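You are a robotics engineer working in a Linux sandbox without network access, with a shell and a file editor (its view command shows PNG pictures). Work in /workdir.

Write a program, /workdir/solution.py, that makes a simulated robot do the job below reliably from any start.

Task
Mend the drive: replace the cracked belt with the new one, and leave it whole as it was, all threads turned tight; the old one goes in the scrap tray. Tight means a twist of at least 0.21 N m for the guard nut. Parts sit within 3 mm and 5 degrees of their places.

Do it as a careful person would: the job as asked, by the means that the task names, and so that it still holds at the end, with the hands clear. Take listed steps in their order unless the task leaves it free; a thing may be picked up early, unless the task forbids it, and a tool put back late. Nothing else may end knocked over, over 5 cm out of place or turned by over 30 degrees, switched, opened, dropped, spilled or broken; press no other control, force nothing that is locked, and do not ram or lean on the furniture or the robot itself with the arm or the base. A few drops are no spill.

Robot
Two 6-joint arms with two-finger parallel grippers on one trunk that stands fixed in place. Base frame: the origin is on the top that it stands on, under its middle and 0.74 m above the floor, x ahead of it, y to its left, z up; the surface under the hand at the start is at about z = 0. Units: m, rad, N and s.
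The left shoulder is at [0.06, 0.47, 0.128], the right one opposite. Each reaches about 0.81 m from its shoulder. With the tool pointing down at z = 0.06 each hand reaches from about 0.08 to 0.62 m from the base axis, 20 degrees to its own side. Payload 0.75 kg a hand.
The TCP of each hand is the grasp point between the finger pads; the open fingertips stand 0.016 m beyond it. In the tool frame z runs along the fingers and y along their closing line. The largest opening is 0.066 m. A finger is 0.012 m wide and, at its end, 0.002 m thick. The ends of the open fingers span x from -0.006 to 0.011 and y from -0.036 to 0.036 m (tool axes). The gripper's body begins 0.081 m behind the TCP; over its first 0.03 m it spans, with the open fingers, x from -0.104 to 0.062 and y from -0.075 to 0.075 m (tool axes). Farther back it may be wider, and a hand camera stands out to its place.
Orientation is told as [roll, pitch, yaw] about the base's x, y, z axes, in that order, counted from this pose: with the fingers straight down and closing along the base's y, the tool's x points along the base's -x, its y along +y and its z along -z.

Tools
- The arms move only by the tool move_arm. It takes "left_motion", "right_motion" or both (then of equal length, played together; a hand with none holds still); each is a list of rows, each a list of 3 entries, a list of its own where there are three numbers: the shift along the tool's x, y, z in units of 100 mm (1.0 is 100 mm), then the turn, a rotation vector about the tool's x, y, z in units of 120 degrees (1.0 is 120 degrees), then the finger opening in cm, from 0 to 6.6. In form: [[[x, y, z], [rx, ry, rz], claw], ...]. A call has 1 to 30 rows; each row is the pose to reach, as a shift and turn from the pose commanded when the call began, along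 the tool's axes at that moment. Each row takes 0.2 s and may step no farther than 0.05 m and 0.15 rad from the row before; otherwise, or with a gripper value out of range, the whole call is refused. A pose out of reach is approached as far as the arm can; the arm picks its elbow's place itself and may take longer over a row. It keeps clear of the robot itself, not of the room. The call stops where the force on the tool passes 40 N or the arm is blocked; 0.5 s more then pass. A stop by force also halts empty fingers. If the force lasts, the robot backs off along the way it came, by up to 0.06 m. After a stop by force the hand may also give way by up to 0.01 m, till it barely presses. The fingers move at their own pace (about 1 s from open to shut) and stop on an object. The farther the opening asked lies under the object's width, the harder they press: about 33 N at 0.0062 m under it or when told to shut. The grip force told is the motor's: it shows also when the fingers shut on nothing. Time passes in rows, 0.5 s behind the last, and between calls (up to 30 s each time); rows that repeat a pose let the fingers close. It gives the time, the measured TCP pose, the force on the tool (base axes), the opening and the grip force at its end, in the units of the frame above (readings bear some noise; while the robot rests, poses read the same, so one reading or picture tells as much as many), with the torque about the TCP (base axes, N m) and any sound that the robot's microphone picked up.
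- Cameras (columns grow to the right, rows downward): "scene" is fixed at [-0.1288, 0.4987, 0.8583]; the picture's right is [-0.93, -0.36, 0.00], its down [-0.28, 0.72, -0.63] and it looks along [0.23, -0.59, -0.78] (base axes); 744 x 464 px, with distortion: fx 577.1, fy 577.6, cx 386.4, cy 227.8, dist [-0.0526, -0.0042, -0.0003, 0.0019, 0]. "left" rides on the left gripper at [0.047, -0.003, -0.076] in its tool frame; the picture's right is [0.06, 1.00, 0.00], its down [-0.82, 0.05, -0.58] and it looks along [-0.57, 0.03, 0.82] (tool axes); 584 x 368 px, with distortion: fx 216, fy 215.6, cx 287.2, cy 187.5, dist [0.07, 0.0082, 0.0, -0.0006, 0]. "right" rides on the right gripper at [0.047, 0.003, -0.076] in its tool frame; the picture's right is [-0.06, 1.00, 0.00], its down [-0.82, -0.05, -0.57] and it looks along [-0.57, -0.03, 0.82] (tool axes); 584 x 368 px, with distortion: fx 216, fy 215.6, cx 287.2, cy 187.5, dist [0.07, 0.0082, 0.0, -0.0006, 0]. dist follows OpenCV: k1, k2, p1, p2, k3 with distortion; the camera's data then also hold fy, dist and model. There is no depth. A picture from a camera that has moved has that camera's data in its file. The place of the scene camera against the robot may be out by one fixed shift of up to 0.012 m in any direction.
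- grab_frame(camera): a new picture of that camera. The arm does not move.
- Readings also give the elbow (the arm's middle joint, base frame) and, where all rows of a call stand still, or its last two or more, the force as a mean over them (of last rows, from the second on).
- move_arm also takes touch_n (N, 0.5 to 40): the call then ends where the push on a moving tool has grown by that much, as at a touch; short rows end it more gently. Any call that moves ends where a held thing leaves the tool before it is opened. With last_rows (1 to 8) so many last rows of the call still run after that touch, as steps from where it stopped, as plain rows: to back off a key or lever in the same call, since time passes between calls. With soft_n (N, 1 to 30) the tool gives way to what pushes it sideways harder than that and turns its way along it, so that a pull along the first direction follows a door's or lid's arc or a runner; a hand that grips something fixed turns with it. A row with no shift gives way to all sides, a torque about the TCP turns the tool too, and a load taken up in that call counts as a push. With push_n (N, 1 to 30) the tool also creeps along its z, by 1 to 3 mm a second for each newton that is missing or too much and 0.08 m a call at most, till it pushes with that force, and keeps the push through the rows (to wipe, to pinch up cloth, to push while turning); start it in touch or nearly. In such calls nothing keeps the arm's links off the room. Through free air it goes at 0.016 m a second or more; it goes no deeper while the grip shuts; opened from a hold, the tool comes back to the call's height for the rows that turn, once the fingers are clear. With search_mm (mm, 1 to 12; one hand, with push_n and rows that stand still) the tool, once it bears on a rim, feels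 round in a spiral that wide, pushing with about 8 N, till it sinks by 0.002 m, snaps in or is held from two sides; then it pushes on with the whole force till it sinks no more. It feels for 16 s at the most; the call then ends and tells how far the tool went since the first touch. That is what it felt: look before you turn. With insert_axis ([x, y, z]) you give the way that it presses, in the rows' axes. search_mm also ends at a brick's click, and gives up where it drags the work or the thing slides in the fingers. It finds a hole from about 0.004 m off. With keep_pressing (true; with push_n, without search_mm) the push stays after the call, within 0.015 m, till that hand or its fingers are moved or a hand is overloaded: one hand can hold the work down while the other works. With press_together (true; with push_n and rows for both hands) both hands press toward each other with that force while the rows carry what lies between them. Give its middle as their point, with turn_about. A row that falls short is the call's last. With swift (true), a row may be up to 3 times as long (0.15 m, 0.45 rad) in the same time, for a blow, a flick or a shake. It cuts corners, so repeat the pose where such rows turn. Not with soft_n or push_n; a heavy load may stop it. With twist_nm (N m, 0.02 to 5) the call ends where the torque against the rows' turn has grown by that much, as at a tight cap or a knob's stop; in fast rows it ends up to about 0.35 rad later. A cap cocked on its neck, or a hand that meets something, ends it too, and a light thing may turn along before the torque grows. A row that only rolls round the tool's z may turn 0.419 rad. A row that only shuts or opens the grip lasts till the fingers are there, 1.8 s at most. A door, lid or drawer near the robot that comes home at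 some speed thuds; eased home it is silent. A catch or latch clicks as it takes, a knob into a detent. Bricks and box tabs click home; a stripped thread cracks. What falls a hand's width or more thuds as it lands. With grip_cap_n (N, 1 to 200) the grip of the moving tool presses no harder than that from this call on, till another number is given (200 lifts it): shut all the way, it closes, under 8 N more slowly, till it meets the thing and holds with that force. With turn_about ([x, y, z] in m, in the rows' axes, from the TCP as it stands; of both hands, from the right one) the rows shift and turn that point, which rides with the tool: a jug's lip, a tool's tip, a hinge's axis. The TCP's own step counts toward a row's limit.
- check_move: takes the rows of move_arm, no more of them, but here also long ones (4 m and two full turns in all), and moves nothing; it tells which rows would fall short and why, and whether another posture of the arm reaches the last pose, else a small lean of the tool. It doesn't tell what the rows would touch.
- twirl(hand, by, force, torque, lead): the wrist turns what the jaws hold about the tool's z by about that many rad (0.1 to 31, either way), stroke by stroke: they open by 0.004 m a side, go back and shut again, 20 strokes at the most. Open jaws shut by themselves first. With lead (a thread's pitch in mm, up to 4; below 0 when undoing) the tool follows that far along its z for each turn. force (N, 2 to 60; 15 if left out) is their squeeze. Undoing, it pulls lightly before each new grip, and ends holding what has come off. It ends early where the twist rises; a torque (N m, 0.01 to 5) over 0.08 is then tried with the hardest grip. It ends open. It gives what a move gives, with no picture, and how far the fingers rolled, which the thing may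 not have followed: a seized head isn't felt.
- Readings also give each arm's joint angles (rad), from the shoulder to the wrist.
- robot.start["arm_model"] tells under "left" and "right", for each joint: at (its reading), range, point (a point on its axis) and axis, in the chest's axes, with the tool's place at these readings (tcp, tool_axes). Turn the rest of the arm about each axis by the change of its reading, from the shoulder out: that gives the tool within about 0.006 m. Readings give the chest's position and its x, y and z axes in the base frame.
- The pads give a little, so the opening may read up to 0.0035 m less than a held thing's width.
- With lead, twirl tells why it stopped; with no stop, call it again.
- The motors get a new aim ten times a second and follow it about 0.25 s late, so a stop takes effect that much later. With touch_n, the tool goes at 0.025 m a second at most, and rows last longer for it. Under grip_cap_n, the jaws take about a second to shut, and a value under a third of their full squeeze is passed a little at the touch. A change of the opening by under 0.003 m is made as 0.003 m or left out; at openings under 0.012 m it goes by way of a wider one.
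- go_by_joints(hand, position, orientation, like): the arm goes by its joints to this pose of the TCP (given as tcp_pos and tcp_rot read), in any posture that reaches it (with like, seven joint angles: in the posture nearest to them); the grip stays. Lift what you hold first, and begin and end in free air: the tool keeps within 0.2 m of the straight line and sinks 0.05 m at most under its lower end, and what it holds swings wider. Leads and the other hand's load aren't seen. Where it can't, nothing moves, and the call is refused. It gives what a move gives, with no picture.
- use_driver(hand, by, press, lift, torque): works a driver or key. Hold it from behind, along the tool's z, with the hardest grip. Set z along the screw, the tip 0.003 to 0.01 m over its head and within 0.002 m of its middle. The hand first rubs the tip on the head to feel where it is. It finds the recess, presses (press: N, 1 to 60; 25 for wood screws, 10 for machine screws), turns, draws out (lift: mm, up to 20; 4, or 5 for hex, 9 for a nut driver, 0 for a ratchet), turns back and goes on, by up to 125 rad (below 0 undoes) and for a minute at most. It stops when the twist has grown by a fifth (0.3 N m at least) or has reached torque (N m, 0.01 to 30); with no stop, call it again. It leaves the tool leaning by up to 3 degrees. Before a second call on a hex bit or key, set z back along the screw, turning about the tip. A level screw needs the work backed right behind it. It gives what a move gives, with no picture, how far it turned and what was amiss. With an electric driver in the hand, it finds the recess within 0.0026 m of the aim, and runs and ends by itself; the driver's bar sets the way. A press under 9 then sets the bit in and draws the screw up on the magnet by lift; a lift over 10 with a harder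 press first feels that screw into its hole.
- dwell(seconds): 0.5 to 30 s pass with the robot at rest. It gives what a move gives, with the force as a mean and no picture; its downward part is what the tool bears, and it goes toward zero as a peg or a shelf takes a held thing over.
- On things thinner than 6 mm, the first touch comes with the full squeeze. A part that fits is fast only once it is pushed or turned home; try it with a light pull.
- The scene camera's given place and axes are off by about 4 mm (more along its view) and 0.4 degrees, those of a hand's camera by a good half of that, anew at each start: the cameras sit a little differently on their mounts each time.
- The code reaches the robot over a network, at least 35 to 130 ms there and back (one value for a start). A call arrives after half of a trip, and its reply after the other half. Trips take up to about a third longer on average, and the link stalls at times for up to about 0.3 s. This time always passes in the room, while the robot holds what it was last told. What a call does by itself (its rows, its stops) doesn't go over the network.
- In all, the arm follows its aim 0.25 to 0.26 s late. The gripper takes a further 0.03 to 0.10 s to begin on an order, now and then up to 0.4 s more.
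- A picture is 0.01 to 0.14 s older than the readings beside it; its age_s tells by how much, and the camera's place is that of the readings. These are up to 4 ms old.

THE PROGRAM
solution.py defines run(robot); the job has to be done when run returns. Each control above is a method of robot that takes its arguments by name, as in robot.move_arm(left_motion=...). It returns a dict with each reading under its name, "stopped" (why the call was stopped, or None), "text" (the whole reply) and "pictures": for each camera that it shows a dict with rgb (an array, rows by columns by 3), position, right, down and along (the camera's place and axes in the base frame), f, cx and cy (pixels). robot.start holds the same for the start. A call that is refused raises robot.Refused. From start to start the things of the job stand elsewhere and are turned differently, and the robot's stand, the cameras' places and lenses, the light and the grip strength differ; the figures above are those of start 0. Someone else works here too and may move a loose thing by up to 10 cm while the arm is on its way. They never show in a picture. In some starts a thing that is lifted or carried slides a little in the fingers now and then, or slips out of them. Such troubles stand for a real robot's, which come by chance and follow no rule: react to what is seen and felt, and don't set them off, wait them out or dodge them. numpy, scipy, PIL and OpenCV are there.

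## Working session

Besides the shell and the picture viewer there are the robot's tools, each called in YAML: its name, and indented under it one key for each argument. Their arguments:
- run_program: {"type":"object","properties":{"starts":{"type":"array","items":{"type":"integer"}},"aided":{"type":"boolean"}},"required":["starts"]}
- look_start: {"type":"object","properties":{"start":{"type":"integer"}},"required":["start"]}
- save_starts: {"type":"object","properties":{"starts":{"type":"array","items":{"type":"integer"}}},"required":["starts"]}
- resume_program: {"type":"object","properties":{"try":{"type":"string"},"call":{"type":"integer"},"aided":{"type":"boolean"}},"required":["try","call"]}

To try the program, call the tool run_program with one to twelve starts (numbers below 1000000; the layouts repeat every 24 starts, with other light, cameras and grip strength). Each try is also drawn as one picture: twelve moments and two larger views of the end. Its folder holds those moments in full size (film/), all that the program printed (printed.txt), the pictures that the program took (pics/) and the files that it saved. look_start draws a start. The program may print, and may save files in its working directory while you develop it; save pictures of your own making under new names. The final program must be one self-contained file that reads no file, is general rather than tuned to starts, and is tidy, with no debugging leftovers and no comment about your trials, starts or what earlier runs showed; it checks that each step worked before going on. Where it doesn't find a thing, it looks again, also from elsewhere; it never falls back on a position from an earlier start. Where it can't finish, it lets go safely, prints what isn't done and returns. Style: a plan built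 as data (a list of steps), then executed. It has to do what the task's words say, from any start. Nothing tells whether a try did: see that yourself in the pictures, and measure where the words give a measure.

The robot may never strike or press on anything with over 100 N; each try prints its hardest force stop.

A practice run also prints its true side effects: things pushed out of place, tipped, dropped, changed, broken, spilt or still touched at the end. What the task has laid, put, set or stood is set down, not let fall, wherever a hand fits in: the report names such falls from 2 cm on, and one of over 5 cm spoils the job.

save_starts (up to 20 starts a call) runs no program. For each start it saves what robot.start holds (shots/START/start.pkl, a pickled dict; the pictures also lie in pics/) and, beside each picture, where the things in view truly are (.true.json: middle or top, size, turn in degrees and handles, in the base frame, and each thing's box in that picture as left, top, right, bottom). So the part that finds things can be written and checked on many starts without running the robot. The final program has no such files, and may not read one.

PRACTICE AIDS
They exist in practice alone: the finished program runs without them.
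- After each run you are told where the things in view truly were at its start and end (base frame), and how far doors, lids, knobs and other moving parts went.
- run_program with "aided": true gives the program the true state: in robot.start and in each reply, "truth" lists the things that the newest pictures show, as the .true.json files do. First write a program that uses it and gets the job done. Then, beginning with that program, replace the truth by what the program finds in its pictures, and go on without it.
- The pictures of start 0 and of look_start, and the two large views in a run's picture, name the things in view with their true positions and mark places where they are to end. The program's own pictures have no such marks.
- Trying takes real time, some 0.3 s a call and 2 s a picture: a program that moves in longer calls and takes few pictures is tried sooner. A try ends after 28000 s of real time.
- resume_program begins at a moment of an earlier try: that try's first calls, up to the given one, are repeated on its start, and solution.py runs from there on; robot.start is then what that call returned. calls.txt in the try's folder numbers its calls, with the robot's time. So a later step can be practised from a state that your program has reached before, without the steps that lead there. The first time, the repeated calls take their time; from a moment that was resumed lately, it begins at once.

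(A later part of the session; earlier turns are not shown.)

View /workdir/pics/m.png

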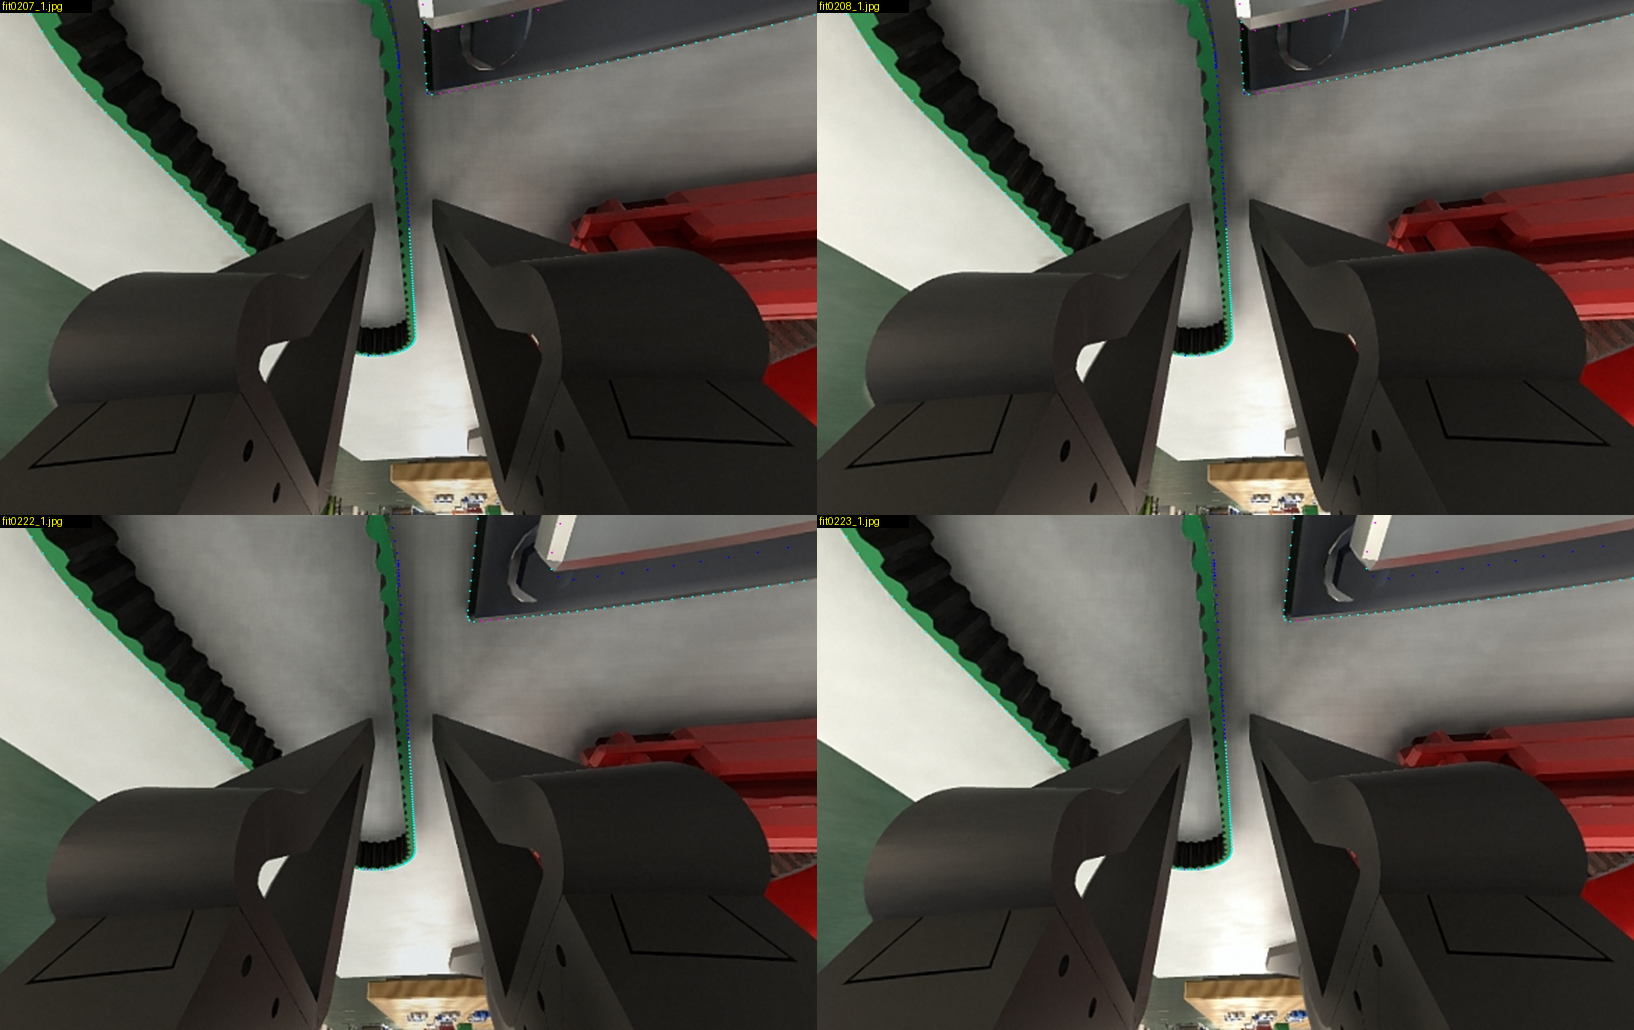

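```bash
cd /workdir && ls && wc -l src/* && cat src/a_*.py src/b_*.py src/c_*.py
```

```text
__pycache__
dev
pics
runs
shots
solution.py
src
src_v0
start0
   99 src/a_geometry.py
  227 src/b_picture.py
  119 src/c_belief.py
  250 src/d_arm.py
   98 src/e_models.py
   74 src/f_sight.py
  124 src/g_bench.py
  528 src/h_job.py
 1519 total
"""Replace the cracked belt of the drive and put the drive together again.

The arms read their own pose badly, so the program keeps one Kalman estimate of the arms' reading
errors and of the places of all parts, and corrects it by fitting the parts' outlines to the pictures.
Units are m, rad and N; poses are 4 x 4 matrices.
"""
from itertools import chain, product

import cv2
import numpy as np
from scipy import ndimage
from scipy.linalg import block_diag
from scipy.spatial import ConvexHull
from scipy.spatial.transform import Rotation

MM = 0.001
DEG = np.pi / 180


class Trouble(Exception):
    """A step did not work."""


# ---------------------------------------------------------------- geometry

DOWN = np.diag([-1.0, 1.0, -1.0])


def pose(position=(0, 0, 0), rotation=np.eye(3)):
    T = np.eye(4)
    T[:3, :3], T[:3, 3] = rotation, position
    return T


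def rot(vector):
    return cv2.Rodrigues(np.asarray(vector, float))[0]


def flat(x=0.0, y=0.0, z=0.0, yaw=0.0):
    """The pose of a level thing."""
    return pose((x, y, z), rot([0, 0, yaw]))


def grip_at(x=0.0, y=0.0, z=0.0, yaw=0.0):
    """The pose of a tool that points straight down; its camera looks towards yaw."""
    return pose((x, y, z), rot([0, 0, yaw]) @ DOWN)


def inv(T):
    return pose(-T[:3, :3].T @ T[:3, 3], T[:3, :3].T)


def apply(T, points):
    return np.asarray(points) @ T[:3, :3].T + T[:3, 3]


def nudge(six):
    """The pose made of a shift and a rotation vector."""
    return pose(six[:3], rot(six[3:]))


def offset(A, B=np.eye(4)):
    """The shift and rotation vector that lead from pose B to pose A, in the outer axes."""
    return np.r_[A[:3, 3] - B[:3, 3], Rotation.from_matrix(A[:3, :3] @ B[:3, :3].T).as_rotvec()]


def raised(T, height):
    return flat(z=height) @ T


def spun(T, angle, centre=None):
    """A pose turned about the vertical through centre, or through itself."""
    centre = T[:3, 3] if centre is None else centre
    return flat(*centre, angle) @ flat(*-centre) @ T


def heading(T):
    return np.arctan2(T[1, 0], T[0, 0])


def tilt(T):
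    return np.arccos(min(1.0, abs(T[2, 2])))


def wrap(angle, period=2 * np.pi):
    return (angle + period / 2) % period - period / 2


def length(v):
    return np.linalg.norm(v, axis=-1)


def unit(v):
    return v / np.maximum(length(v), 1e-12)[..., None]


def ramp(x, low, high):
    return np.clip((x - low) / (high - low), 0, 1)


# ---------------------------------------------------------------- pictures

YELLOW, DARK, LIGHT, METAL, RED, GREEN = range(6)


def paints(colour):
    """How much white-balanced colours look like each paint, from 0 to 1."""
    r, g, b = colour[..., 0], colour[..., 1], colour[..., 2]
    top = np.maximum(np.maximum(r, g), b) + 0.02
    spread = top - 0.02 - np.minimum(np.minimum(r, g), b)
    yellow = ramp((np.minimum(r, g) - b) / top, 0.2, 0.42) * ramp(top, 0.33, 0.5)
    red = ramp((r - np.maximum(g, b)) / top, 0.25, 0.45) * ramp(top, 0.1, 0.2)
    green = ramp((g - np.maximum(r, b)) / top, 0.15, 0.33) * ramp(top, 0.1, 0.2)
    blue = ramp((b - r) / top, 0.2, 0.4) * ramp(top, 0.15, 0.3)
    black = ramp(top, 0.58, 0.42) * ramp(spread, 0.4, 0.25) * (1 - red)
    light = ramp((r + g + b) / 3, 0.3, 0.5) * ramp(spread / top, 0.45, 0.25)
    return np.stack([yellow, np.maximum(np.maximum(blue, black), green), light, light, red, green], -1)


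class Picture:
    """A white-balanced picture with its lens, its camera's pose and the pixels that the fingers hide."""

    def __init__(self, data):
        self.rgb = np.asarray(data["rgb"])
        self.height, self.width = self.rgb.shape[:2]
        u, _, v = np.linalg.svd(np.transpose([data["right"], data["down"], data["along"]]))
        self.camera = pose(data["position"], u @ v)
        self.lens = np.array([[data["f"], 0, data["cx"]], [0, data.get("fy", data["f"]), data["cy"]], [0, 0, 1]])
        self.distortion = np.array(data.get("dist", [0] * 5), float)
        image = cv2.GaussianBlur(self.rgb.astype(np.float32), (0, 0), 0.6)
        pixels = image.reshape(-1, 3)[::7]
        floor = pixels.min(1)
        self.image = image / np.median(pixels[floor >= np.percentile(floor, 88)], 0)
        self.hidden = np.zeros((self.height, self.width), np.float32)

    def project(self, points, camera=None):
        local = apply(inv(self.camera if camera is None else camera), points)
        depth = np.maximum(local[..., 2], 1e-4)
        x, y = local[..., 0] / depth, local[..., 1] / depth
        r = np.minimum(x * x + y * y, 3.0)
        k1, k2, p1, p2, k3 = self.distortion
        gain = 1 + r * (k1 + r * (k2 + r * k3))
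        bent = np.stack([x * gain + 2 * p1 * x * y + p2 * (r + 2 * x * x),
                         y * gain + p1 * (r + 2 * y * y) + 2 * p2 * x * y], -1)
        return bent * self.lens.diagonal()[:2] + self.lens[:2, 2]

    def rays(self, pixels):
        pixels = np.asarray(pixels, float).reshape(-1, 1, 2)
        xy = cv2.undistortPointsIter(pixels, self.lens, self.distortion, None, None, (3, 20, 1e-7))[:, 0]
        return unit(np.c_[xy, np.ones(len(xy))] @ self.camera[:3, :3].T)

    def on_plane(self, pixels, z):
        rays = self.rays(pixels)
        return self.camera[:3, 3] + rays * (z - self.camera[2, 3]) / rays[:, 2:]

    def sample(self, pixels, image=None, outside=0):
        pixels = pixels.astype(np.float32)
        return cv2.remap(self.image if image is None else image, pixels[..., 0], pixels[..., 1],
                         cv2.INTER_CUBIC if image is None else cv2.INTER_LINEAR, borderValue=outside)

    def shows(self, pixels):
        return self.sample(pixels.reshape(-1, 1, 2), self.hidden, 1).reshape(pixels.shape[:-1]) < 0.01

    def slopes(self, points, normals):
        """Pixels along the normals for each small shift and turn of the points, in the camera's axes."""
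        local, origin = apply(inv(self.camera), points), np.eye(4)
        moved = self.project(local + 1e-5 * np.eye(3)[:, None], origin) - self.project(local, origin)
        by_shift = (moved * normals).sum(-1).T / 1e-5
        return np.c_[by_shift, np.cross(local, by_shift)]

    def find_edges(self, pixels, normals, paint, reach):
        """How far along each normal the paint really ends (sought within reach), and how clearly."""
        reach = np.broadcast_to(reach, len(pixels))[:, None]
        span = np.arange(-np.ceil(reach.max()) - 3, np.ceil(reach.max()) + 3.1, 0.5)
        lines = pixels[:, None] + span[:, None] * normals[:, None]
        colour, row = self.sample(lines), np.arange(len(pixels))
        painted = paints(colour)[row, :, paint]
        inside, outside = painted[:, 2:-10], painted[:, 10:-2] * (paint != METAL)[:, None]
        grey = colour.mean(-1) + 0.02
        outside *= 1 - 0.5 * (paint == DARK)[:, None] * ramp(grey[:, 10:-2] / grey[:, 2:-10], 1.4, 2.2)
        shown = self.sample(lines, self.hidden, 1) < 0.5
        contrast = length(colour[:, 7:-5] - colour[:, 5:-7])
        away = np.abs(span[6:-6]) / reach
        score = np.minimum(contrast, 0.3) * inside * (1 - outside) * (1 - 0.4 * away ** 2)
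        score += 0.05 * contrast * (inside > 0.5) * (outside < 0.5)
        score *= shown[:, 2:-10] * shown[:, 10:-2] * (away <= 1)
        best = score.argmax(1) + 6
        change = unit(colour[row, best + 4] - colour[row, best - 4])
        steep = np.maximum(((colour[:, 2:] - colour[:, :-2]) * change[:, None]).sum(-1), 0)
        for _ in range(2):
            near = np.clip(best[:, None] + np.arange(-3, 4), 1, len(span) - 2)
            peak = np.take_along_axis(steep, near - 1, 1)
            best = near[row, peak.argmax(1)]
        peak = np.maximum(peak - 0.5 * peak.max(1, keepdims=True), 0)
        return (peak * span[near]).sum(1) / (peak.sum(1) + 1e-9), ramp(score.max(1), 0.02, 0.08)

    def best_shift(self, pixels, normals, paint, reach):
        """The shift in pixels that lays a whole outline best on the picture."""
        pad = reach + 12
        painted = np.where(self.hidden[..., None] > 0, np.nan, paints(self.image))
        painted = np.pad(painted, ((pad, pad), (pad, pad), (0, 0)), constant_values=np.nan)
        du, dv = np.meshgrid(*[np.arange(-reach, reach + 1, 2)] * 2)
        few = slice(None, None, 1 + len(pixels) // 250)

        def paint_at(distance):
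            u, v = ((pixels + distance * normals)[few].round().astype(int) + pad).T
            return painted[v[:, None, None] + dv, u[:, None, None] + du, paint[few, None, None]]

        score = sum(np.nan_to_num(paint_at(-d) - paint_at(d), nan=0.2).mean(0) for d in (3, 7)) / 2
        best = (score - 0.1 * (du ** 2 + dv ** 2) / reach ** 2).argmax()
        return np.array([du.flat[best], dv.flat[best]])


# ---------------------------------------------------------------- shapes

def box(x, y, z, paint, bevel=0.0, traced=True):
    """A solid between pairs of limits given in mm. Only the outlines of traced solids are measured."""
    signs = np.array([[a, b, c] for a in (-1, 1) for b in (-1, 1) for c in (-1, 1)])
    middle, half = np.mean([x, y, z], 1), np.abs(np.diff([x, y, z])[:, 0]) / 2
    cuts = bevel * (1 - np.eye(3)) if bevel else np.zeros((1, 3))
    return np.vstack([middle + signs * (half - cut) for cut in cuts]) * MM, paint, traced


def disc(x, radius, z, paint, sides=32, traced=True, y=0.0):
    """An upright cylinder given in mm, or a cone where two radii are given."""
    angle = np.arange(sides) * 2 * np.pi / sides
    radii = np.broadcast_to(radius, 2) * (1 + np.pi ** 2 / (3 * sides ** 2))
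    rings = [np.c_[x + r * np.cos(angle), y + r * np.sin(angle), np.full(sides, h)] for r, h in zip(radii, z)]
    return np.vstack(rings) * MM, paint, traced


class Shape:
    """A union of painted convex solids, with sample points along their edges."""

    def __init__(self, solids):
        planes, samples, self.first_plane = [], [], []
        for corners, paint, traced in solids:
            hull, first = ConvexHull(corners), len(planes)
            twin = (np.abs(hull.equations[:, None] - hull.equations).max(-1) < 1e-6).argmax(1)
            distinct, face = np.unique(twin, return_inverse=True)
            self.first_plane.append(first)
            planes.extend(hull.equations[distinct])
            for i, corner in zip(*np.nonzero(traced & (face[:, None] < face[hull.neighbors]))):
                a, b = corners[np.delete(hull.simplices[i], corner)]
                count = max(1, round(length(b - a) / (2 * MM)))
                faces = first + face[[i, hull.neighbors[i, corner]]]
                samples += [np.r_[a + (b - a) * (k + 0.5) / count, (b - a) / count, faces, paint] for k in range(count)]
        planes, samples = np.array(planes), np.reshape(samples, (-1, 9))
        self.normals, self.distances = planes[:, :3], -planes[:, 3]
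        self.points, self.steps = samples[:, :3], samples[:, 3:6]
        self.faces, self.edge_paint = samples[:, 6:8].astype(int), samples[:, 8].astype(int)
        self.solid_paint = np.array([solid[1] for solid in solids])
        corners = np.vstack([solid[0] for solid in solids])
        self.middle = (corners.min(0) + corners.max(0)) / 2
        self.radius = length(corners - self.middle).max()
        self.probes = np.unique((self.points / (12 * MM)).round(), axis=0, return_index=True)[1]
        self.probes = self.points[self.probes]

    def cast(self, origin, rays):
        """How far each ray goes till it meets the shape, and the paint that it meets."""
        distance, paint = np.full(len(rays), np.inf), np.zeros(len(rays), int)
        near = length(np.cross(rays, self.middle - origin)) < self.radius
        if near.any():
            slope = (rays[near] @ self.normals.T).astype(np.float32)
            slope[np.abs(slope) < 1e-9] = 1e-9
            t = (self.distances - self.normals @ origin).astype(np.float32) / slope
            enter = np.maximum.reduceat(np.where(slope < 0, t, -np.inf), self.first_plane, axis=1)
            leave = np.minimum.reduceat(np.where(slope > 0, t, np.inf), self.first_plane, axis=1)
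            enter = np.where((enter < leave) & (enter > 0), enter, np.inf)
            distance[near], paint[near] = enter.min(1), self.solid_paint[enter.argmin(1)]
        return distance, paint

    def silhouette(self, T, picture):
        """The edge samples on the solids' rims: points, pixels, outward normals, paints, lengths in pixels."""
        eye = picture.camera[:3, 3]
        facing = self.normals @ apply(inv(T), eye) > self.distances
        points = apply(T, self.points)
        rim = facing[self.faces[:, 0]] != facing[self.faces[:, 1]]
        rim &= (points - eye) @ picture.camera[:3, 2] > 0.02
        points, outward = points[rim], self.normals[self.faces[rim]].sum(1)
        pixels = picture.project(points)
        along = (picture.project(points + 0.05 * self.steps[rim] @ T[:3, :3].T) - pixels) / 0.05
        normals = unit(along[:, ::-1] * [1, -1])
        normals[(normals * (picture.project(points + 1e-4 * outward @ T[:3, :3].T) - pixels)).sum(1) < 0] *= -1
        return points, pixels, normals, self.edge_paint[rim], length(along)


def cast(placed, origin, rays):
    """Distance and paint of what the rays meet first among (shape, pose) pairs, else of the table."""
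    distance, paint = np.full(len(rays), np.inf), np.full(len(rays), LIGHT)
    for shape, T in placed:
        d, p = shape.cast(apply(inv(T), origin), rays @ T[:3, :3])
        paint, distance = np.where(d < distance, p, paint), np.minimum(d, distance)
    return distance, paint


def heights(placed, places):
    """How high the placed shapes stand over each (x, y)."""
    sky = np.array([0, 0, 200.0])
    rays = unit(np.c_[places.reshape(-1, 2), np.zeros(places.size // 2)] - sky)
    return np.maximum(sky[2] + cast(placed, sky, rays)[0] * rays[:, 2], 0).reshape(places.shape[:-1])


class Outline:
    """The samples of the wanted shapes' rims that a picture should show against another paint."""

    def __init__(self, picture, placed, wanted):
        rims = [placed[k][0].silhouette(placed[k][1], picture) for k in wanted]
        self.points, self.pixels, self.normals, self.paint, self.size = (np.concatenate(c) for c in zip(*rims))
        self.owner = np.repeat(wanted, [len(rim[0]) for rim in rims])
        eye = picture.camera[:3, 3]
        if len(self):
            self.keep(picture.shows(self.pixels - 3 * self.normals) & picture.shows(self.pixels + 3 * self.normals))
        if len(self):
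            self.keep(cast(placed, eye, unit(self.points - eye))[0] > length(self.points - eye) - 0.6 * MM)
        if len(self):
            beside = np.vstack([self.pixels + k * self.normals for k in (-2, 0.5, 2.5)])
            same = cast(placed, eye, picture.rays(beside))[1].reshape(3, -1) == self.paint
            self.keep(same[0] & ~same[1] & ~same[2])

    def __len__(self):
        return len(self.owner)

    def keep(self, chosen):
        vars(self).update({name: column[chosen] for name, column in vars(self).items()})


# ---------------------------------------------------------------- what is known

def spread(side, up, lean, turn):
    """Standard deviations of a level thing's pose, from mm and degrees."""
    return np.array([side * MM, side * MM, up * MM, lean * DEG, lean * DEG, turn * DEG])


class Belief:
    """One joint Gaussian over small corrections to all poses."""

    def __init__(self):
        self.mean, self.cov = np.zeros(0), np.zeros((0, 0))

    def add(self, sigma):
        self.mean = np.r_[self.mean, np.zeros(len(sigma))]
        self.cov = block_diag(self.cov, np.diag(np.square(sigma)))
        return np.arange(len(self.mean) - len(sigma), len(self.mean))

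    def forget(self, slots, sigma, keep=0.0):
        self.mean[slots] *= keep
        self.cov[slots] *= keep
        self.cov[:, slots] *= keep
        self.cov[slots, slots] += (1 - keep ** 2) * np.square(sigma)

    def loosen(self, slots, sigma):
        self.cov[slots, slots] += np.square(sigma)

    def solve(self, slopes, misses, weights):
        """Mean and covariance given weighted linear measurements of the change from the present mean."""
        weighted = slopes.T * weights
        cov = np.linalg.solve(np.eye(len(self.mean)) + self.cov @ weighted @ slopes, self.cov)
        cov = (cov + cov.T) / 2
        return self.mean + cov @ weighted @ misses, cov


class Body:
    """A rigid thing that rests on the table (no parent), sits on another body or is held by an arm."""

    def __init__(self, belief, name, shape):
        self.belief, self.name, self.shape = belief, name, shape
        self.slots = belief.add(np.zeros(6))
        self.parent = self.seat = None

    def pose(self, mean=None):
        mean = self.belief.mean if mean is None else mean
        T = self.seat @ nudge(mean[self.slots])
        return T if self.parent is None else self.parent.pose(mean) @ T

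    def is_placed(self):
        return self.seat is not None and (not isinstance(self.parent, Body) or self.parent.is_placed())

    def chain(self):
        return list(self.slots) + ([] if self.parent is None else self.parent.chain())

    def put(self, parent, seat, sigma):
        self.parent, self.seat = parent, seat
        self.belief.forget(self.slots, sigma)

    def hand_to(self, parent, sigma):
        """Give the body another parent where it stands."""
        self.put(parent, self.pose() if parent is None else inv(parent.pose()) @ self.pose(), sigma)


def twists(camera, body, mean):
    """How each correction shifts and turns a body in the camera's axes."""
    result = np.zeros((6, len(mean)))
    seen_from = camera.eye(mean)
    back = inv(inv(seen_from) @ body.pose(mean))
    own = camera.chain()
    for slot in set(own) ^ set(body.chain()):
        other = mean.copy()
        other[slot] += 1e-5
        T = inv(camera.eye(other) if slot in own else seen_from) @ body.pose(other) @ back
        result[:, slot] = np.r_[T[:3, 3], (T - T.T)[[2, 0, 1], [1, 2, 0]] / 2] / 1e-5
    return result


def fit(belief, camera, picture, bodies, wanted, rough=()):
    """Correct the belief till the wanted bodies' outlines lie on the picture's edges.

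    The rough bodies are first sought in a wide window. Returns the new mean and covariance, and for each wanted
    body the length of outline in pixels that should show and the share of it that was found in place.
    """
    mean, cov = belief.mean, belief.cov
    picture.camera = camera.eye(mean)
    motion = {bodies.index(body): twists(camera, body, mean) for body in wanted}

    def trace(chosen):
        picture.camera = camera.eye(mean)
        edges = Outline(picture, [(b.shape, b.pose(mean)) for b in bodies], [bodies.index(b) for b in chosen])
        local, slopes = picture.slopes(edges.points, edges.normals), np.zeros((len(edges), len(mean)))
        for k, twist in motion.items():
            slopes[edges.owner == k] = local[edges.owner == k] @ twist
        return edges, slopes

    if rough:
        edges, slopes = trace(rough)
        if len(edges) > 10:
            shift = picture.best_shift(edges.pixels, edges.normals, edges.paint, 48)
            mean, _ = belief.solve(slopes, edges.normals @ shift, np.full(len(edges), 10 / len(edges)))
    for widest in (16, 12, 8, 5, 3, 2.5):
        edges, slopes = trace(wanted)
        if not len(edges):
            return belief.mean, belief.cov, {body: (0.0, 0.0) for body in wanted}
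        reach = np.clip(3 * np.sqrt(((slopes @ belief.cov) * slopes).sum(1)) + 1.5, 2.5, widest)
        found, clear = picture.find_edges(edges.pixels, edges.normals, edges.paint, reach)
        size = np.minimum(edges.size, 5) * np.where(edges.paint == METAL, 0.02, 1)
        weight = clear * size / 3 / np.maximum(1, np.bincount(edges.owner, size)[edges.owner] / 200) / 0.5 ** 2
        misses, left = found + slopes @ (mean - belief.mean), found
        for tolerance in (0.7, 0.35, 0.25):
            mean, cov = belief.solve(slopes, misses, weight / (1 + (left / (tolerance * np.maximum(reach, 4))) ** 2))
            left = misses - slopes @ (mean - belief.mean)
    picture.camera = camera.eye(mean)
    picture.fitted = edges, left, clear
    in_place = size * (clear > 0.3) * (np.abs(left) < 1.5)
    owners = {body: edges.owner == bodies.index(body) for body in wanted}
    return mean, cov, {body: (size[m].sum(), in_place[m].sum() / (size[m].sum() + 1e-9)) for body, m in owners.items()}
```

```bash
cd /workdir && cat src/d_*.py src/e_*.py
```

```text
# ---------------------------------------------------------------- arms

TIP = 16.1 * MM
OPEN = 66 * MM
HAND_LENGTH = 0.2
CAMERA_MOUNT = {"left": nudge([0.04719, -0.0026, -0.07558, -0.49021, -0.46185, 1.45885]),
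                "right": nudge([0.04699, 0.00281, -0.07522, -0.46841, -0.49783, 1.57458])}
FINGER_EDGES = np.array([[[8.45, 0, 16.1], [-1.3, 0, 16.1]], [[17.8, 22.07, -30.3], [8.45, 2.07, 16.1]],
                         [[-1.3, 0, 16.1], [-22.0, 5.75, -40.3]]]) * MM
FINGER_SOLIDS = [np.array([[8.4, 0, 16.1], [-1.3, 0, 16.1], [8.4, 2.1, 16.1], [-1.3, 2.1, 16.1],
                           [21.8, 31, -50], [21.8, 6, -50], [-30, 8, -62], [-30, 31, -62]]) * MM,
                 np.array([[x, y, z] for x, z in ((30.6, -52), (-30, -62), (29, -66)) for y in (6, 60)]) * MM]
JOINT_ERRORS = np.array([1, 1.2, 1.5, 2, 2.5, 3]) * DEG
FINGER = Shape([(solid, DARK, True) for solid in FINGER_SOLIDS])
PALM = Shape([box((-32, 32), (-75, 75), (-115, -81), DARK), box((30, 62), (-16, 16), (-100, -68), DARK),
              box((-125, -30), (-25, 25), (-150, -95), DARK)])
WOBBLE = np.array([0.4 * MM] * 3 + [0.2 * DEG] * 3)


class Chain:
    """The kinematics of one arm."""
    JOINTS = [0, 1, 3, 4, 5, 6]

    def __init__(self, model, chest):
        self.zero, self.range = np.array(model["at"])[self.JOINTS], np.array(model["range"])[self.JOINTS]
        self.points = np.array(model["point"])[self.JOINTS] + chest
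        self.axes = unit(np.array(model["axis"])[self.JOINTS])
        u, _, v = np.linalg.svd(np.transpose(model["tool_axes"]))
        self.tool = pose(np.array(model["tcp"]) + chest, u @ v)

    def forward(self, joints):
        """The tool's pose, and each joint's point and axis."""
        T, points, axes = np.eye(4), [], []
        for axis, point, angle in zip(self.axes, self.points, joints - self.zero):
            points.append(apply(T, point))
            axes.append(T[:3, :3] @ axis)
            R = rot(axis * angle)
            T = T @ pose(point - R @ point, R)
        return T @ self.tool, np.array(points), np.array(axes)

    def jacobian(self, joints):
        T, points, axes = self.forward(joints)
        return T, np.c_[np.cross(axes, T[:3, 3] - points), axes].T

    def inverse(self, goal, joints):
        """The joint angles for a pose, near the given ones; None where it is out of reach."""
        for _ in range(40):
            T, J = self.jacobian(joints)
            miss = offset(goal, T)
            if np.abs(miss).max() < 1e-5:
                return joints
            step = np.linalg.solve(J.T @ J + 1e-6 * np.eye(6), J.T @ miss)
            joints = joints + step * min(1, 0.4 / np.abs(step).max())
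        return None


class Arm:
    """One arm. All its poses are true ones: the readings corrected by the belief."""

    def __init__(self, robot, belief, side):
        self.robot, self.belief, self.side = robot, belief, side
        self.kinematics = Chain(robot.start["arm_model"][side], np.array(robot.start["chest position"]))
        self.joint_slots, self.shift_slots = belief.add(JOINT_ERRORS), belief.add([6 * MM] * 3)
        self.wobble_slots = belief.add(WOBBLE)
        self.mount = CAMERA_MOUNT[side]
        self.shoulder, self.load, self.heard = self.kinematics.points[1], None, ""
        self.slack, self.owed = np.zeros(6), np.zeros(6)
        self.read(robot.start)
        self.claw, self.last_seen = min(self.gap, OPEN), self.pose()

    def read(self, reply):
        reading = {key[len(self.side) + 1:]: value for key, value in reply.items() if key.startswith(self.side + "_")}
        T = pose(reading["tcp_pos"], Rotation.from_euler("xyz", reading["tcp_rot"]).as_matrix() @ DOWN)
        rough = np.array(reading["joint angles"])[Chain.JOINTS]
        exact = self.kinematics.inverse(T, rough)
        self.joints = rough if exact is None else exact
        self.gap, self.force = reading["finger_gap"], np.array(reading["wrist_force"])
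        self.torque = np.array(reading["torque"])
        self.stopped = reply["stopped"]
        self.heard += " ".join(line for line in reply["text"].splitlines() if "heard" in line)

    def pose(self, mean=None, joints=None):
        mean = self.belief.mean if mean is None else mean
        T = self.kinematics.forward((self.joints if joints is None else joints) + mean[self.joint_slots])[0]
        return pose(mean[self.shift_slots]) @ T @ nudge(mean[self.wobble_slots])

    def eye(self, mean=None):
        return self.pose(mean) @ self.mount

    def chain(self):
        return [*self.joint_slots, *self.shift_slots, *self.wobble_slots]

    def joints_for(self, goal, near=None):
        """The joint readings at which the tool truly stands at goal, or None."""
        mean = self.belief.mean
        goal = pose(-mean[self.shift_slots]) @ goal @ inv(nudge(mean[self.wobble_slots]))
        joints = self.kinematics.inverse(goal, (self.joints if near is None else near) + mean[self.joint_slots])
        return None if joints is None else joints - mean[self.joint_slots]

    def friction(self, joints):
        """How far each joint's aim has to lead before the joint follows."""
        reach = length((self.kinematics.forward(joints)[0][:3, 3] - self.kinematics.points[0])[:2])
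        return np.array([3, 4 + 26 * reach, 9, 2, 5, 3]) * 1e-3

    def polar(self, T):
        """A tool pose as bearing, reach and height from the shoulder, two leans and the wrist's swing."""
        x, y = (T[:3, 3] - self.shoulder)[:2]
        bearing = np.arctan2(y, x)
        angles = Rotation.from_matrix(rot([0, 0, -bearing]) @ T[:3, :3] @ DOWN).as_euler("XYZ")
        return np.r_[bearing, np.hypot(x, y), T[2, 3], angles]

    def cartesian(self, polars):
        """The tool poses of polar ones."""
        bearing, reach, z = np.transpose(polars)[:3]
        T = np.tile(np.eye(4), (len(polars), 1, 1))
        T[:, :3, 3] = self.shoulder * [1, 1, 0] + np.c_[reach * np.cos(bearing), reach * np.sin(bearing), z]
        turn = Rotation.from_euler("z", bearing[:, None]) * Rotation.from_euler("XYZ", np.array(polars)[:, 3:])
        T[:, :3, :3] = turn.as_matrix() @ DOWN
        return T

    def stretch(self, poses):
        """How far the wrist is from the shoulder at each tool pose."""
        return length(poses[..., :3, 3] - HAND_LENGTH * poses[..., :3, 2] - self.shoulder)

    def way(self, corners, pace):
        """The tool poses, one a row, from here through polar corners; the first and last steps are short."""
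        corners = np.array([self.polar(self.pose(joints=self.joints + self.owed)), *corners])
        change = np.diff(corners, axis=0)
        far = length(np.c_[change[:, 0] * np.maximum(corners[1:, 1], corners[:-1, 1]), change[:, 1:3]])
        turn = np.abs(change[:, 0] + change[:, 5]) + length(change[:, 3:5])
        rows = np.cumsum(np.r_[0, np.maximum(far / pace, np.maximum(turn, np.abs(change[:, 5])) / 0.11) + 1e-6])
        count = int(rows[-1]) + 1
        shares = np.cumsum([0.5] + [1] * (count - 1) + [0.5] if count > 2 else [1] * count) / count
        return self.cartesian(np.transpose([np.interp(shares * rows[-1], rows, column) for column in corners.T]))

    def follow(self, waypoints, rest=1, lead=True, wound=0.5, **options):
        """Move through joint readings, one a row, leading each joint by its friction.

        The share wound of what the joints fall short of is taken to stay in them as a spring's tension.
        """
        before, slack, rows = self.joints + self.owed, self.slack, [np.zeros(6)]
        aim = self.kinematics.forward(before + slack * self.friction(before))[0]
        for joints, ahead in zip(waypoints, waypoints[2:] + waypoints[-1:] * 2):
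            if lead:
                slack = np.clip(slack + 2 * (ahead - before) / self.friction(joints), -1, 1)
            step = offset(inv(aim) @ self.kinematics.forward(joints + slack * self.friction(joints))[0])
            count = int(max(length((step - rows[-1])[:3]) / 0.048, length((step - rows[-1])[3:]) / 0.145)) + 1
            rows.extend(np.linspace(rows[-1], step, count + 1)[1:])
            before = joints
        self.send([(row, self.claw) for row in rows[1:] + rows[-1:] * rest], **options)
        if not self.stopped:
            self.slack, self.owed = slack, wound * (waypoints[-1] - self.joints)

    def send(self, rows, **options):
        """Play rows of (shift and turn, claw)."""
        motion = [[(step[:3] * 10).tolist(), (step[3:] / (120 * DEG)).tolist(), claw * 100] for step, claw in rows]
        self.read(self.robot.move_arm(**{self.side + "_motion": motion}, **options))
        if self.stopped:
            self.slack, self.owed = np.zeros(6), np.zeros(6)
        if self.load and self.gap < 0.4 * self.load.width:
            raise Trouble(f"the {self.load.name} has left the fingers")

    def move(self, corners, claw=None, pace=35 * MM, **options):
        """Go through polar corners; False if the move was stopped."""
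        self.claw, waypoints = self.claw if claw is None else claw, [self.joints]
        for T in self.way(corners, pace):
            waypoints.append(self.joints_for(T, waypoints[-1]))
            if waypoints[-1] is None:
                raise Trouble(f"the way of the {self.side} arm is out of its reach")
        for part in np.array_split(waypoints[1:], 1 + len(waypoints) // 27):
            self.follow(list(part), **options)
            if self.stopped:
                return False
        return True

    def glide(self, goal, claw=None, pace=35 * MM, **options):
        return self.move([self.polar(goal)], claw, pace, **options)

    def trim(self, goal, side=0.6 * MM, along=0.6 * MM, up=2 * MM, lean=0.9 * DEG):
        """Work off what friction has left of the way to goal; side counts along the fingers' closing line."""
        self.owed = np.zeros(6)
        for _ in range(10):
            miss = offset(goal, self.pose())
            ahead, aside = miss[:2] @ unit(goal[:2, :2].T).T
            if np.hypot(aside / side, ahead / along) < 1 and abs(miss[2]) < up and length(miss[3:]) < lean:
                return True
            before, friction = self.joints, self.friction(self.joints)
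            step = np.linalg.solve(self.kinematics.jacobian(before)[1], miss * [1, 1, 0.7, 0.5, 0.5, 0.5])
            self.follow([before + step], lead=False, wound=0)
            self.slack = np.clip(self.slack + (step - self.joints + before) / friction, -1, 1)
        return False

    def set_claw(self, claw, **options):
        self.claw = claw
        self.send([(np.zeros(6), claw)], **options)

    def relax(self):
        """Take back what the arm was told to go beyond the thing that it touches."""
        self.slack = 0.5 * self.slack
        self.follow([self.joints], lead=False, wound=0)

    def roll_room(self):
        """How far the wrist can roll about the tool's z, backward (below 0) and forward."""
        return np.sort((np.array([-2.9, 2.9]) - self.joints[5]) * -np.sign(self.kinematics.axes[5, 2]))

    def roll(self, stages, rate=0.415, **options):
        """Pass through stages of (angle about the tool's z, shift along it, claw), all counted from the start."""
        rows, before = [], np.zeros(6)
        for angle, shift, self.claw in stages:
            stage = np.array([0, 0, shift, 0, 0, angle])
            count = max(1, int(np.ceil(abs(angle - before[5]) / rate)))
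            rows += [(row, self.claw) for row in np.linspace(before, stage, count + 1)[1:]]
            before = stage
        self.send(rows, **options)

    def picture(self):
        picture = Picture(self.robot.grab_frame(camera=self.side)["pictures"][self.side])
        moved = offset(self.pose(), self.last_seen)
        self.belief.forget(self.wobble_slots, WOBBLE, 0.9 * np.exp(-length(moved[:3]) / 0.08 - length(moved[3:])))
        self.last_seen, picture.camera, picture.gap, picture.joints = self.pose(), self.eye(), self.gap, self.joints
        for sign in (-1, 1):
            for solid in FINGER_SOLIDS:
                corners = (solid + [0, self.gap / 2, 0]) * [1, sign, 1]
                pixels = picture.project(np.linspace(corners[:, None], corners[None], 8).reshape(-1, 3), self.mount)
                cv2.fillConvexPoly(picture.hidden, cv2.convexHull(pixels.round().astype(np.int32)), 1)
        picture.hidden = cv2.dilate(picture.hidden, np.ones((5, 5)))
        return picture

    def find_mount(self, pictures):
        """Fit the camera's place on the hand to the fingers' edges; returns the share of them that fits."""
        belief, mean = Belief(), np.zeros(6)
        belief.add([2 * MM] * 3 + [0.25 * DEG] * 3)
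        for reach in (20, 12, 6, 3, 2, 2):
            self.mount, measured = CAMERA_MOUNT[self.side] @ nudge(mean), []
            for picture in pictures:
                picture.camera, hidden, picture.hidden = self.mount, picture.hidden, 0 * picture.hidden
                for sign in (-1, 1):
                    for (a, b), count in zip((FINGER_EDGES + [0, picture.gap / 2, 0]) * [1, sign, 1], (8, 20, 20)):
                        points = np.linspace(a, b, count)[2:-2]
                        pixels = picture.project(points)
                        normals = unit(picture.project(points + 1e-3 * (b - a)) - pixels)[:, ::-1] * [-sign, sign]
                        found, clear = picture.find_edges(pixels, normals, np.full(len(points), DARK), reach)
                        measured.append(np.c_[-picture.slopes(points, normals), found, clear])
                picture.hidden = hidden
            slopes, found, clear = (np.vstack(measured)[:, columns] for columns in (slice(6), 6, 7))
            mean, _ = belief.solve(slopes, found + slopes @ mean, clear / (1 + (3 * found / reach) ** 2) / 0.3 ** 2)
        self.mount = CAMERA_MOUNT[self.side] @ nudge(mean)
        return np.mean((clear > 0.5) & (np.abs(found) < 0.6))



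# ---------------------------------------------------------------- the parts

STUD_X = 112
PULLEYS = {"large": (-52, 32), "small": (60, 22)}
BELT_LEAN = np.arcsin(10 / 112)


def belt_pieces():
    """The belt as a ring of short pieces round the pulleys' places; its toothed inside is not traced."""
    (x0, r0), (x1, r1) = PULLEYS.values()
    side = np.pi / 2 - BELT_LEAN
    corners = [(x0, r0 - 2, a) for a in np.linspace(side, 2 * np.pi - side, 13)]
    corners += [(x1, r1 - 2, a) for a in np.linspace(-side, side, 9)]
    pieces = []
    for thickness, traced in ((0.5, True), (3.5, False)):
        posts = [np.array([[x + r * np.cos(a), r * np.sin(a), z] for r in (outer - thickness, outer) for z in (0, 15)])
                 for x, outer, a in corners]
        pieces += [(np.vstack([a, b]) * MM, DARK, traced) for a, b in zip(posts, posts[1:] + posts[:1])]
    return pieces


DRIVE = Shape([box((-160, -135), (-50, 50), (0, 4), DARK), box((135, 160), (-50, 50), (0, 4), DARK),
               box((-135, 135), (-50, 50), (0, 4), DARK, 0, False), box((-135, 135), (-46, 46), (4, 46), DARK, 0, False),
               box((-137, 137), (-51.6, 51.6), (46, 50), METAL)]
              + [disc(x, radius, z, METAL, 6, False) for x in (-STUD_X, STUD_X)
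                 for radius, z in ((7, (50, 105)), (4, (105, 122)))])
WHEELS = Shape([disc(x, radius - less, z, METAL, 16, False) for x, radius in PULLEYS.values()
                for less, z in ((0, (52, 56)), (6, (56, 73)))])
GUARD = Shape([box((-128, 128), (-39, 39), (15, 18), YELLOW), box((-128, 128), (-41, -38), (0, 18), YELLOW, 1.2),
               box((-128, 128), (38, 41), (0, 18), YELLOW, 1.2), box((-25, 25), (-7, 7), (18, 40), DARK, 3)])
NUT = Shape([disc(0, 14.5, (6, 18), DARK), disc(0, 9, (0, 6), DARK, 16)])
FLANGES = {size: Shape([disc(0, radius, (0, 3), RED), disc(0, 11.8, (3, 18), RED, 16)])
           for size, (_, radius) in PULLEYS.items()}
BELT = Shape(belt_pieces())
TRAY = Shape([box((-120, 120), (-75, 75), (0, 8), RED)]
             + [box((-120, 120), (63 * sign, 75 * sign), (8, 45), RED) for sign in (-1, 1)]
             + [box((108 * sign, 120 * sign), (-75, 75), (8, 45), RED) for sign in (-1, 1)])
MAST = np.vstack([disc(x, 21, (z, z), DARK, 12)[0] for x, z in ((0, 90), (-185, 600))]), DARK, False
STAND = Shape([MAST, disc(0, 45, (0, 50), LIGHT, 16, False), disc(0, 38, (50, 115), DARK, 12, False)]
              + [solid for y in (-470, 470) for solid in (
                  disc(60, 105, (0, 20), DARK, 12, False, y), disc(60, 62, (20, 80), DARK, 12, False, y),
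                  disc(60, 50, (80, 150), DARK, 12, False, y), box((-110, 60), (y - 45, y + 45), (0, 60), DARK, 0, False))])
ALL_ROUND = np.arange(0, 360, 15) * DEG


class Part(Body):
    """A loose thing, with the paint that it is known by, the tool's poses on it and its place in the drive."""
    paint, turns = DARK, [0.0]
    owner = place = last_place = None

    def belongs(self, owner, x, z):
        self.owner, self.place = owner, flat(x * MM, 0, z * MM)
        return self

    def home(self):
        return self.owner.pose() @ self.place

    def mount(self):
        self.put(self.owner, self.place, spread(0.15, 0.1, 0.05, 0.05))
        return self

    def off_home(self):
        return offset(inv(self.home()) @ self.pose())

    def lose(self):
        self.last_place, self.parent, self.seat = self.pose()[:3, 3], None, None


class Nut(Part):
    width, claw, entry, play, turns = 29 * MM, 45 * MM, 14 * MM, 1 * MM, ALL_ROUND
    grips = [grip_at(z=21 * MM)]


class Flange(Part):
    width, claw, entry, play, turns, paint = 23 * MM, 40 * MM, 10 * MM, 0.8 * MM, ALL_ROUND, RED
    grips = [grip_at(z=23.5 * MM)]


class Guard(Part):
    width, claw, entry, play, paint = 14 * MM, 36 * MM, 17 * MM, 0.6 * MM, YELLOW
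    grips = [grip_at(z=38 * MM, yaw=yaw) for yaw in (0, np.pi)]


class Belt(Part):
    width, claw, entry, turns = 2.2 * MM, 20 * MM, 17 * MM, [0.0, -12 * DEG, 12 * DEG]
    grips = [grip_at(x * MM, side * (24 - x * np.tan(BELT_LEAN)) * MM, 19 * MM, yaw - side * BELT_LEAN)
             @ pose(rotation=rot([0, -lean * DEG, 0]))
             for x, yaw in ((24, np.pi), (-2, 0)) for side in (-1, 1) for lean in (0, 8, 15)]


class NewBelt(Belt):
    paint = GREEN


class Tray(Part):
    paint = RED
```

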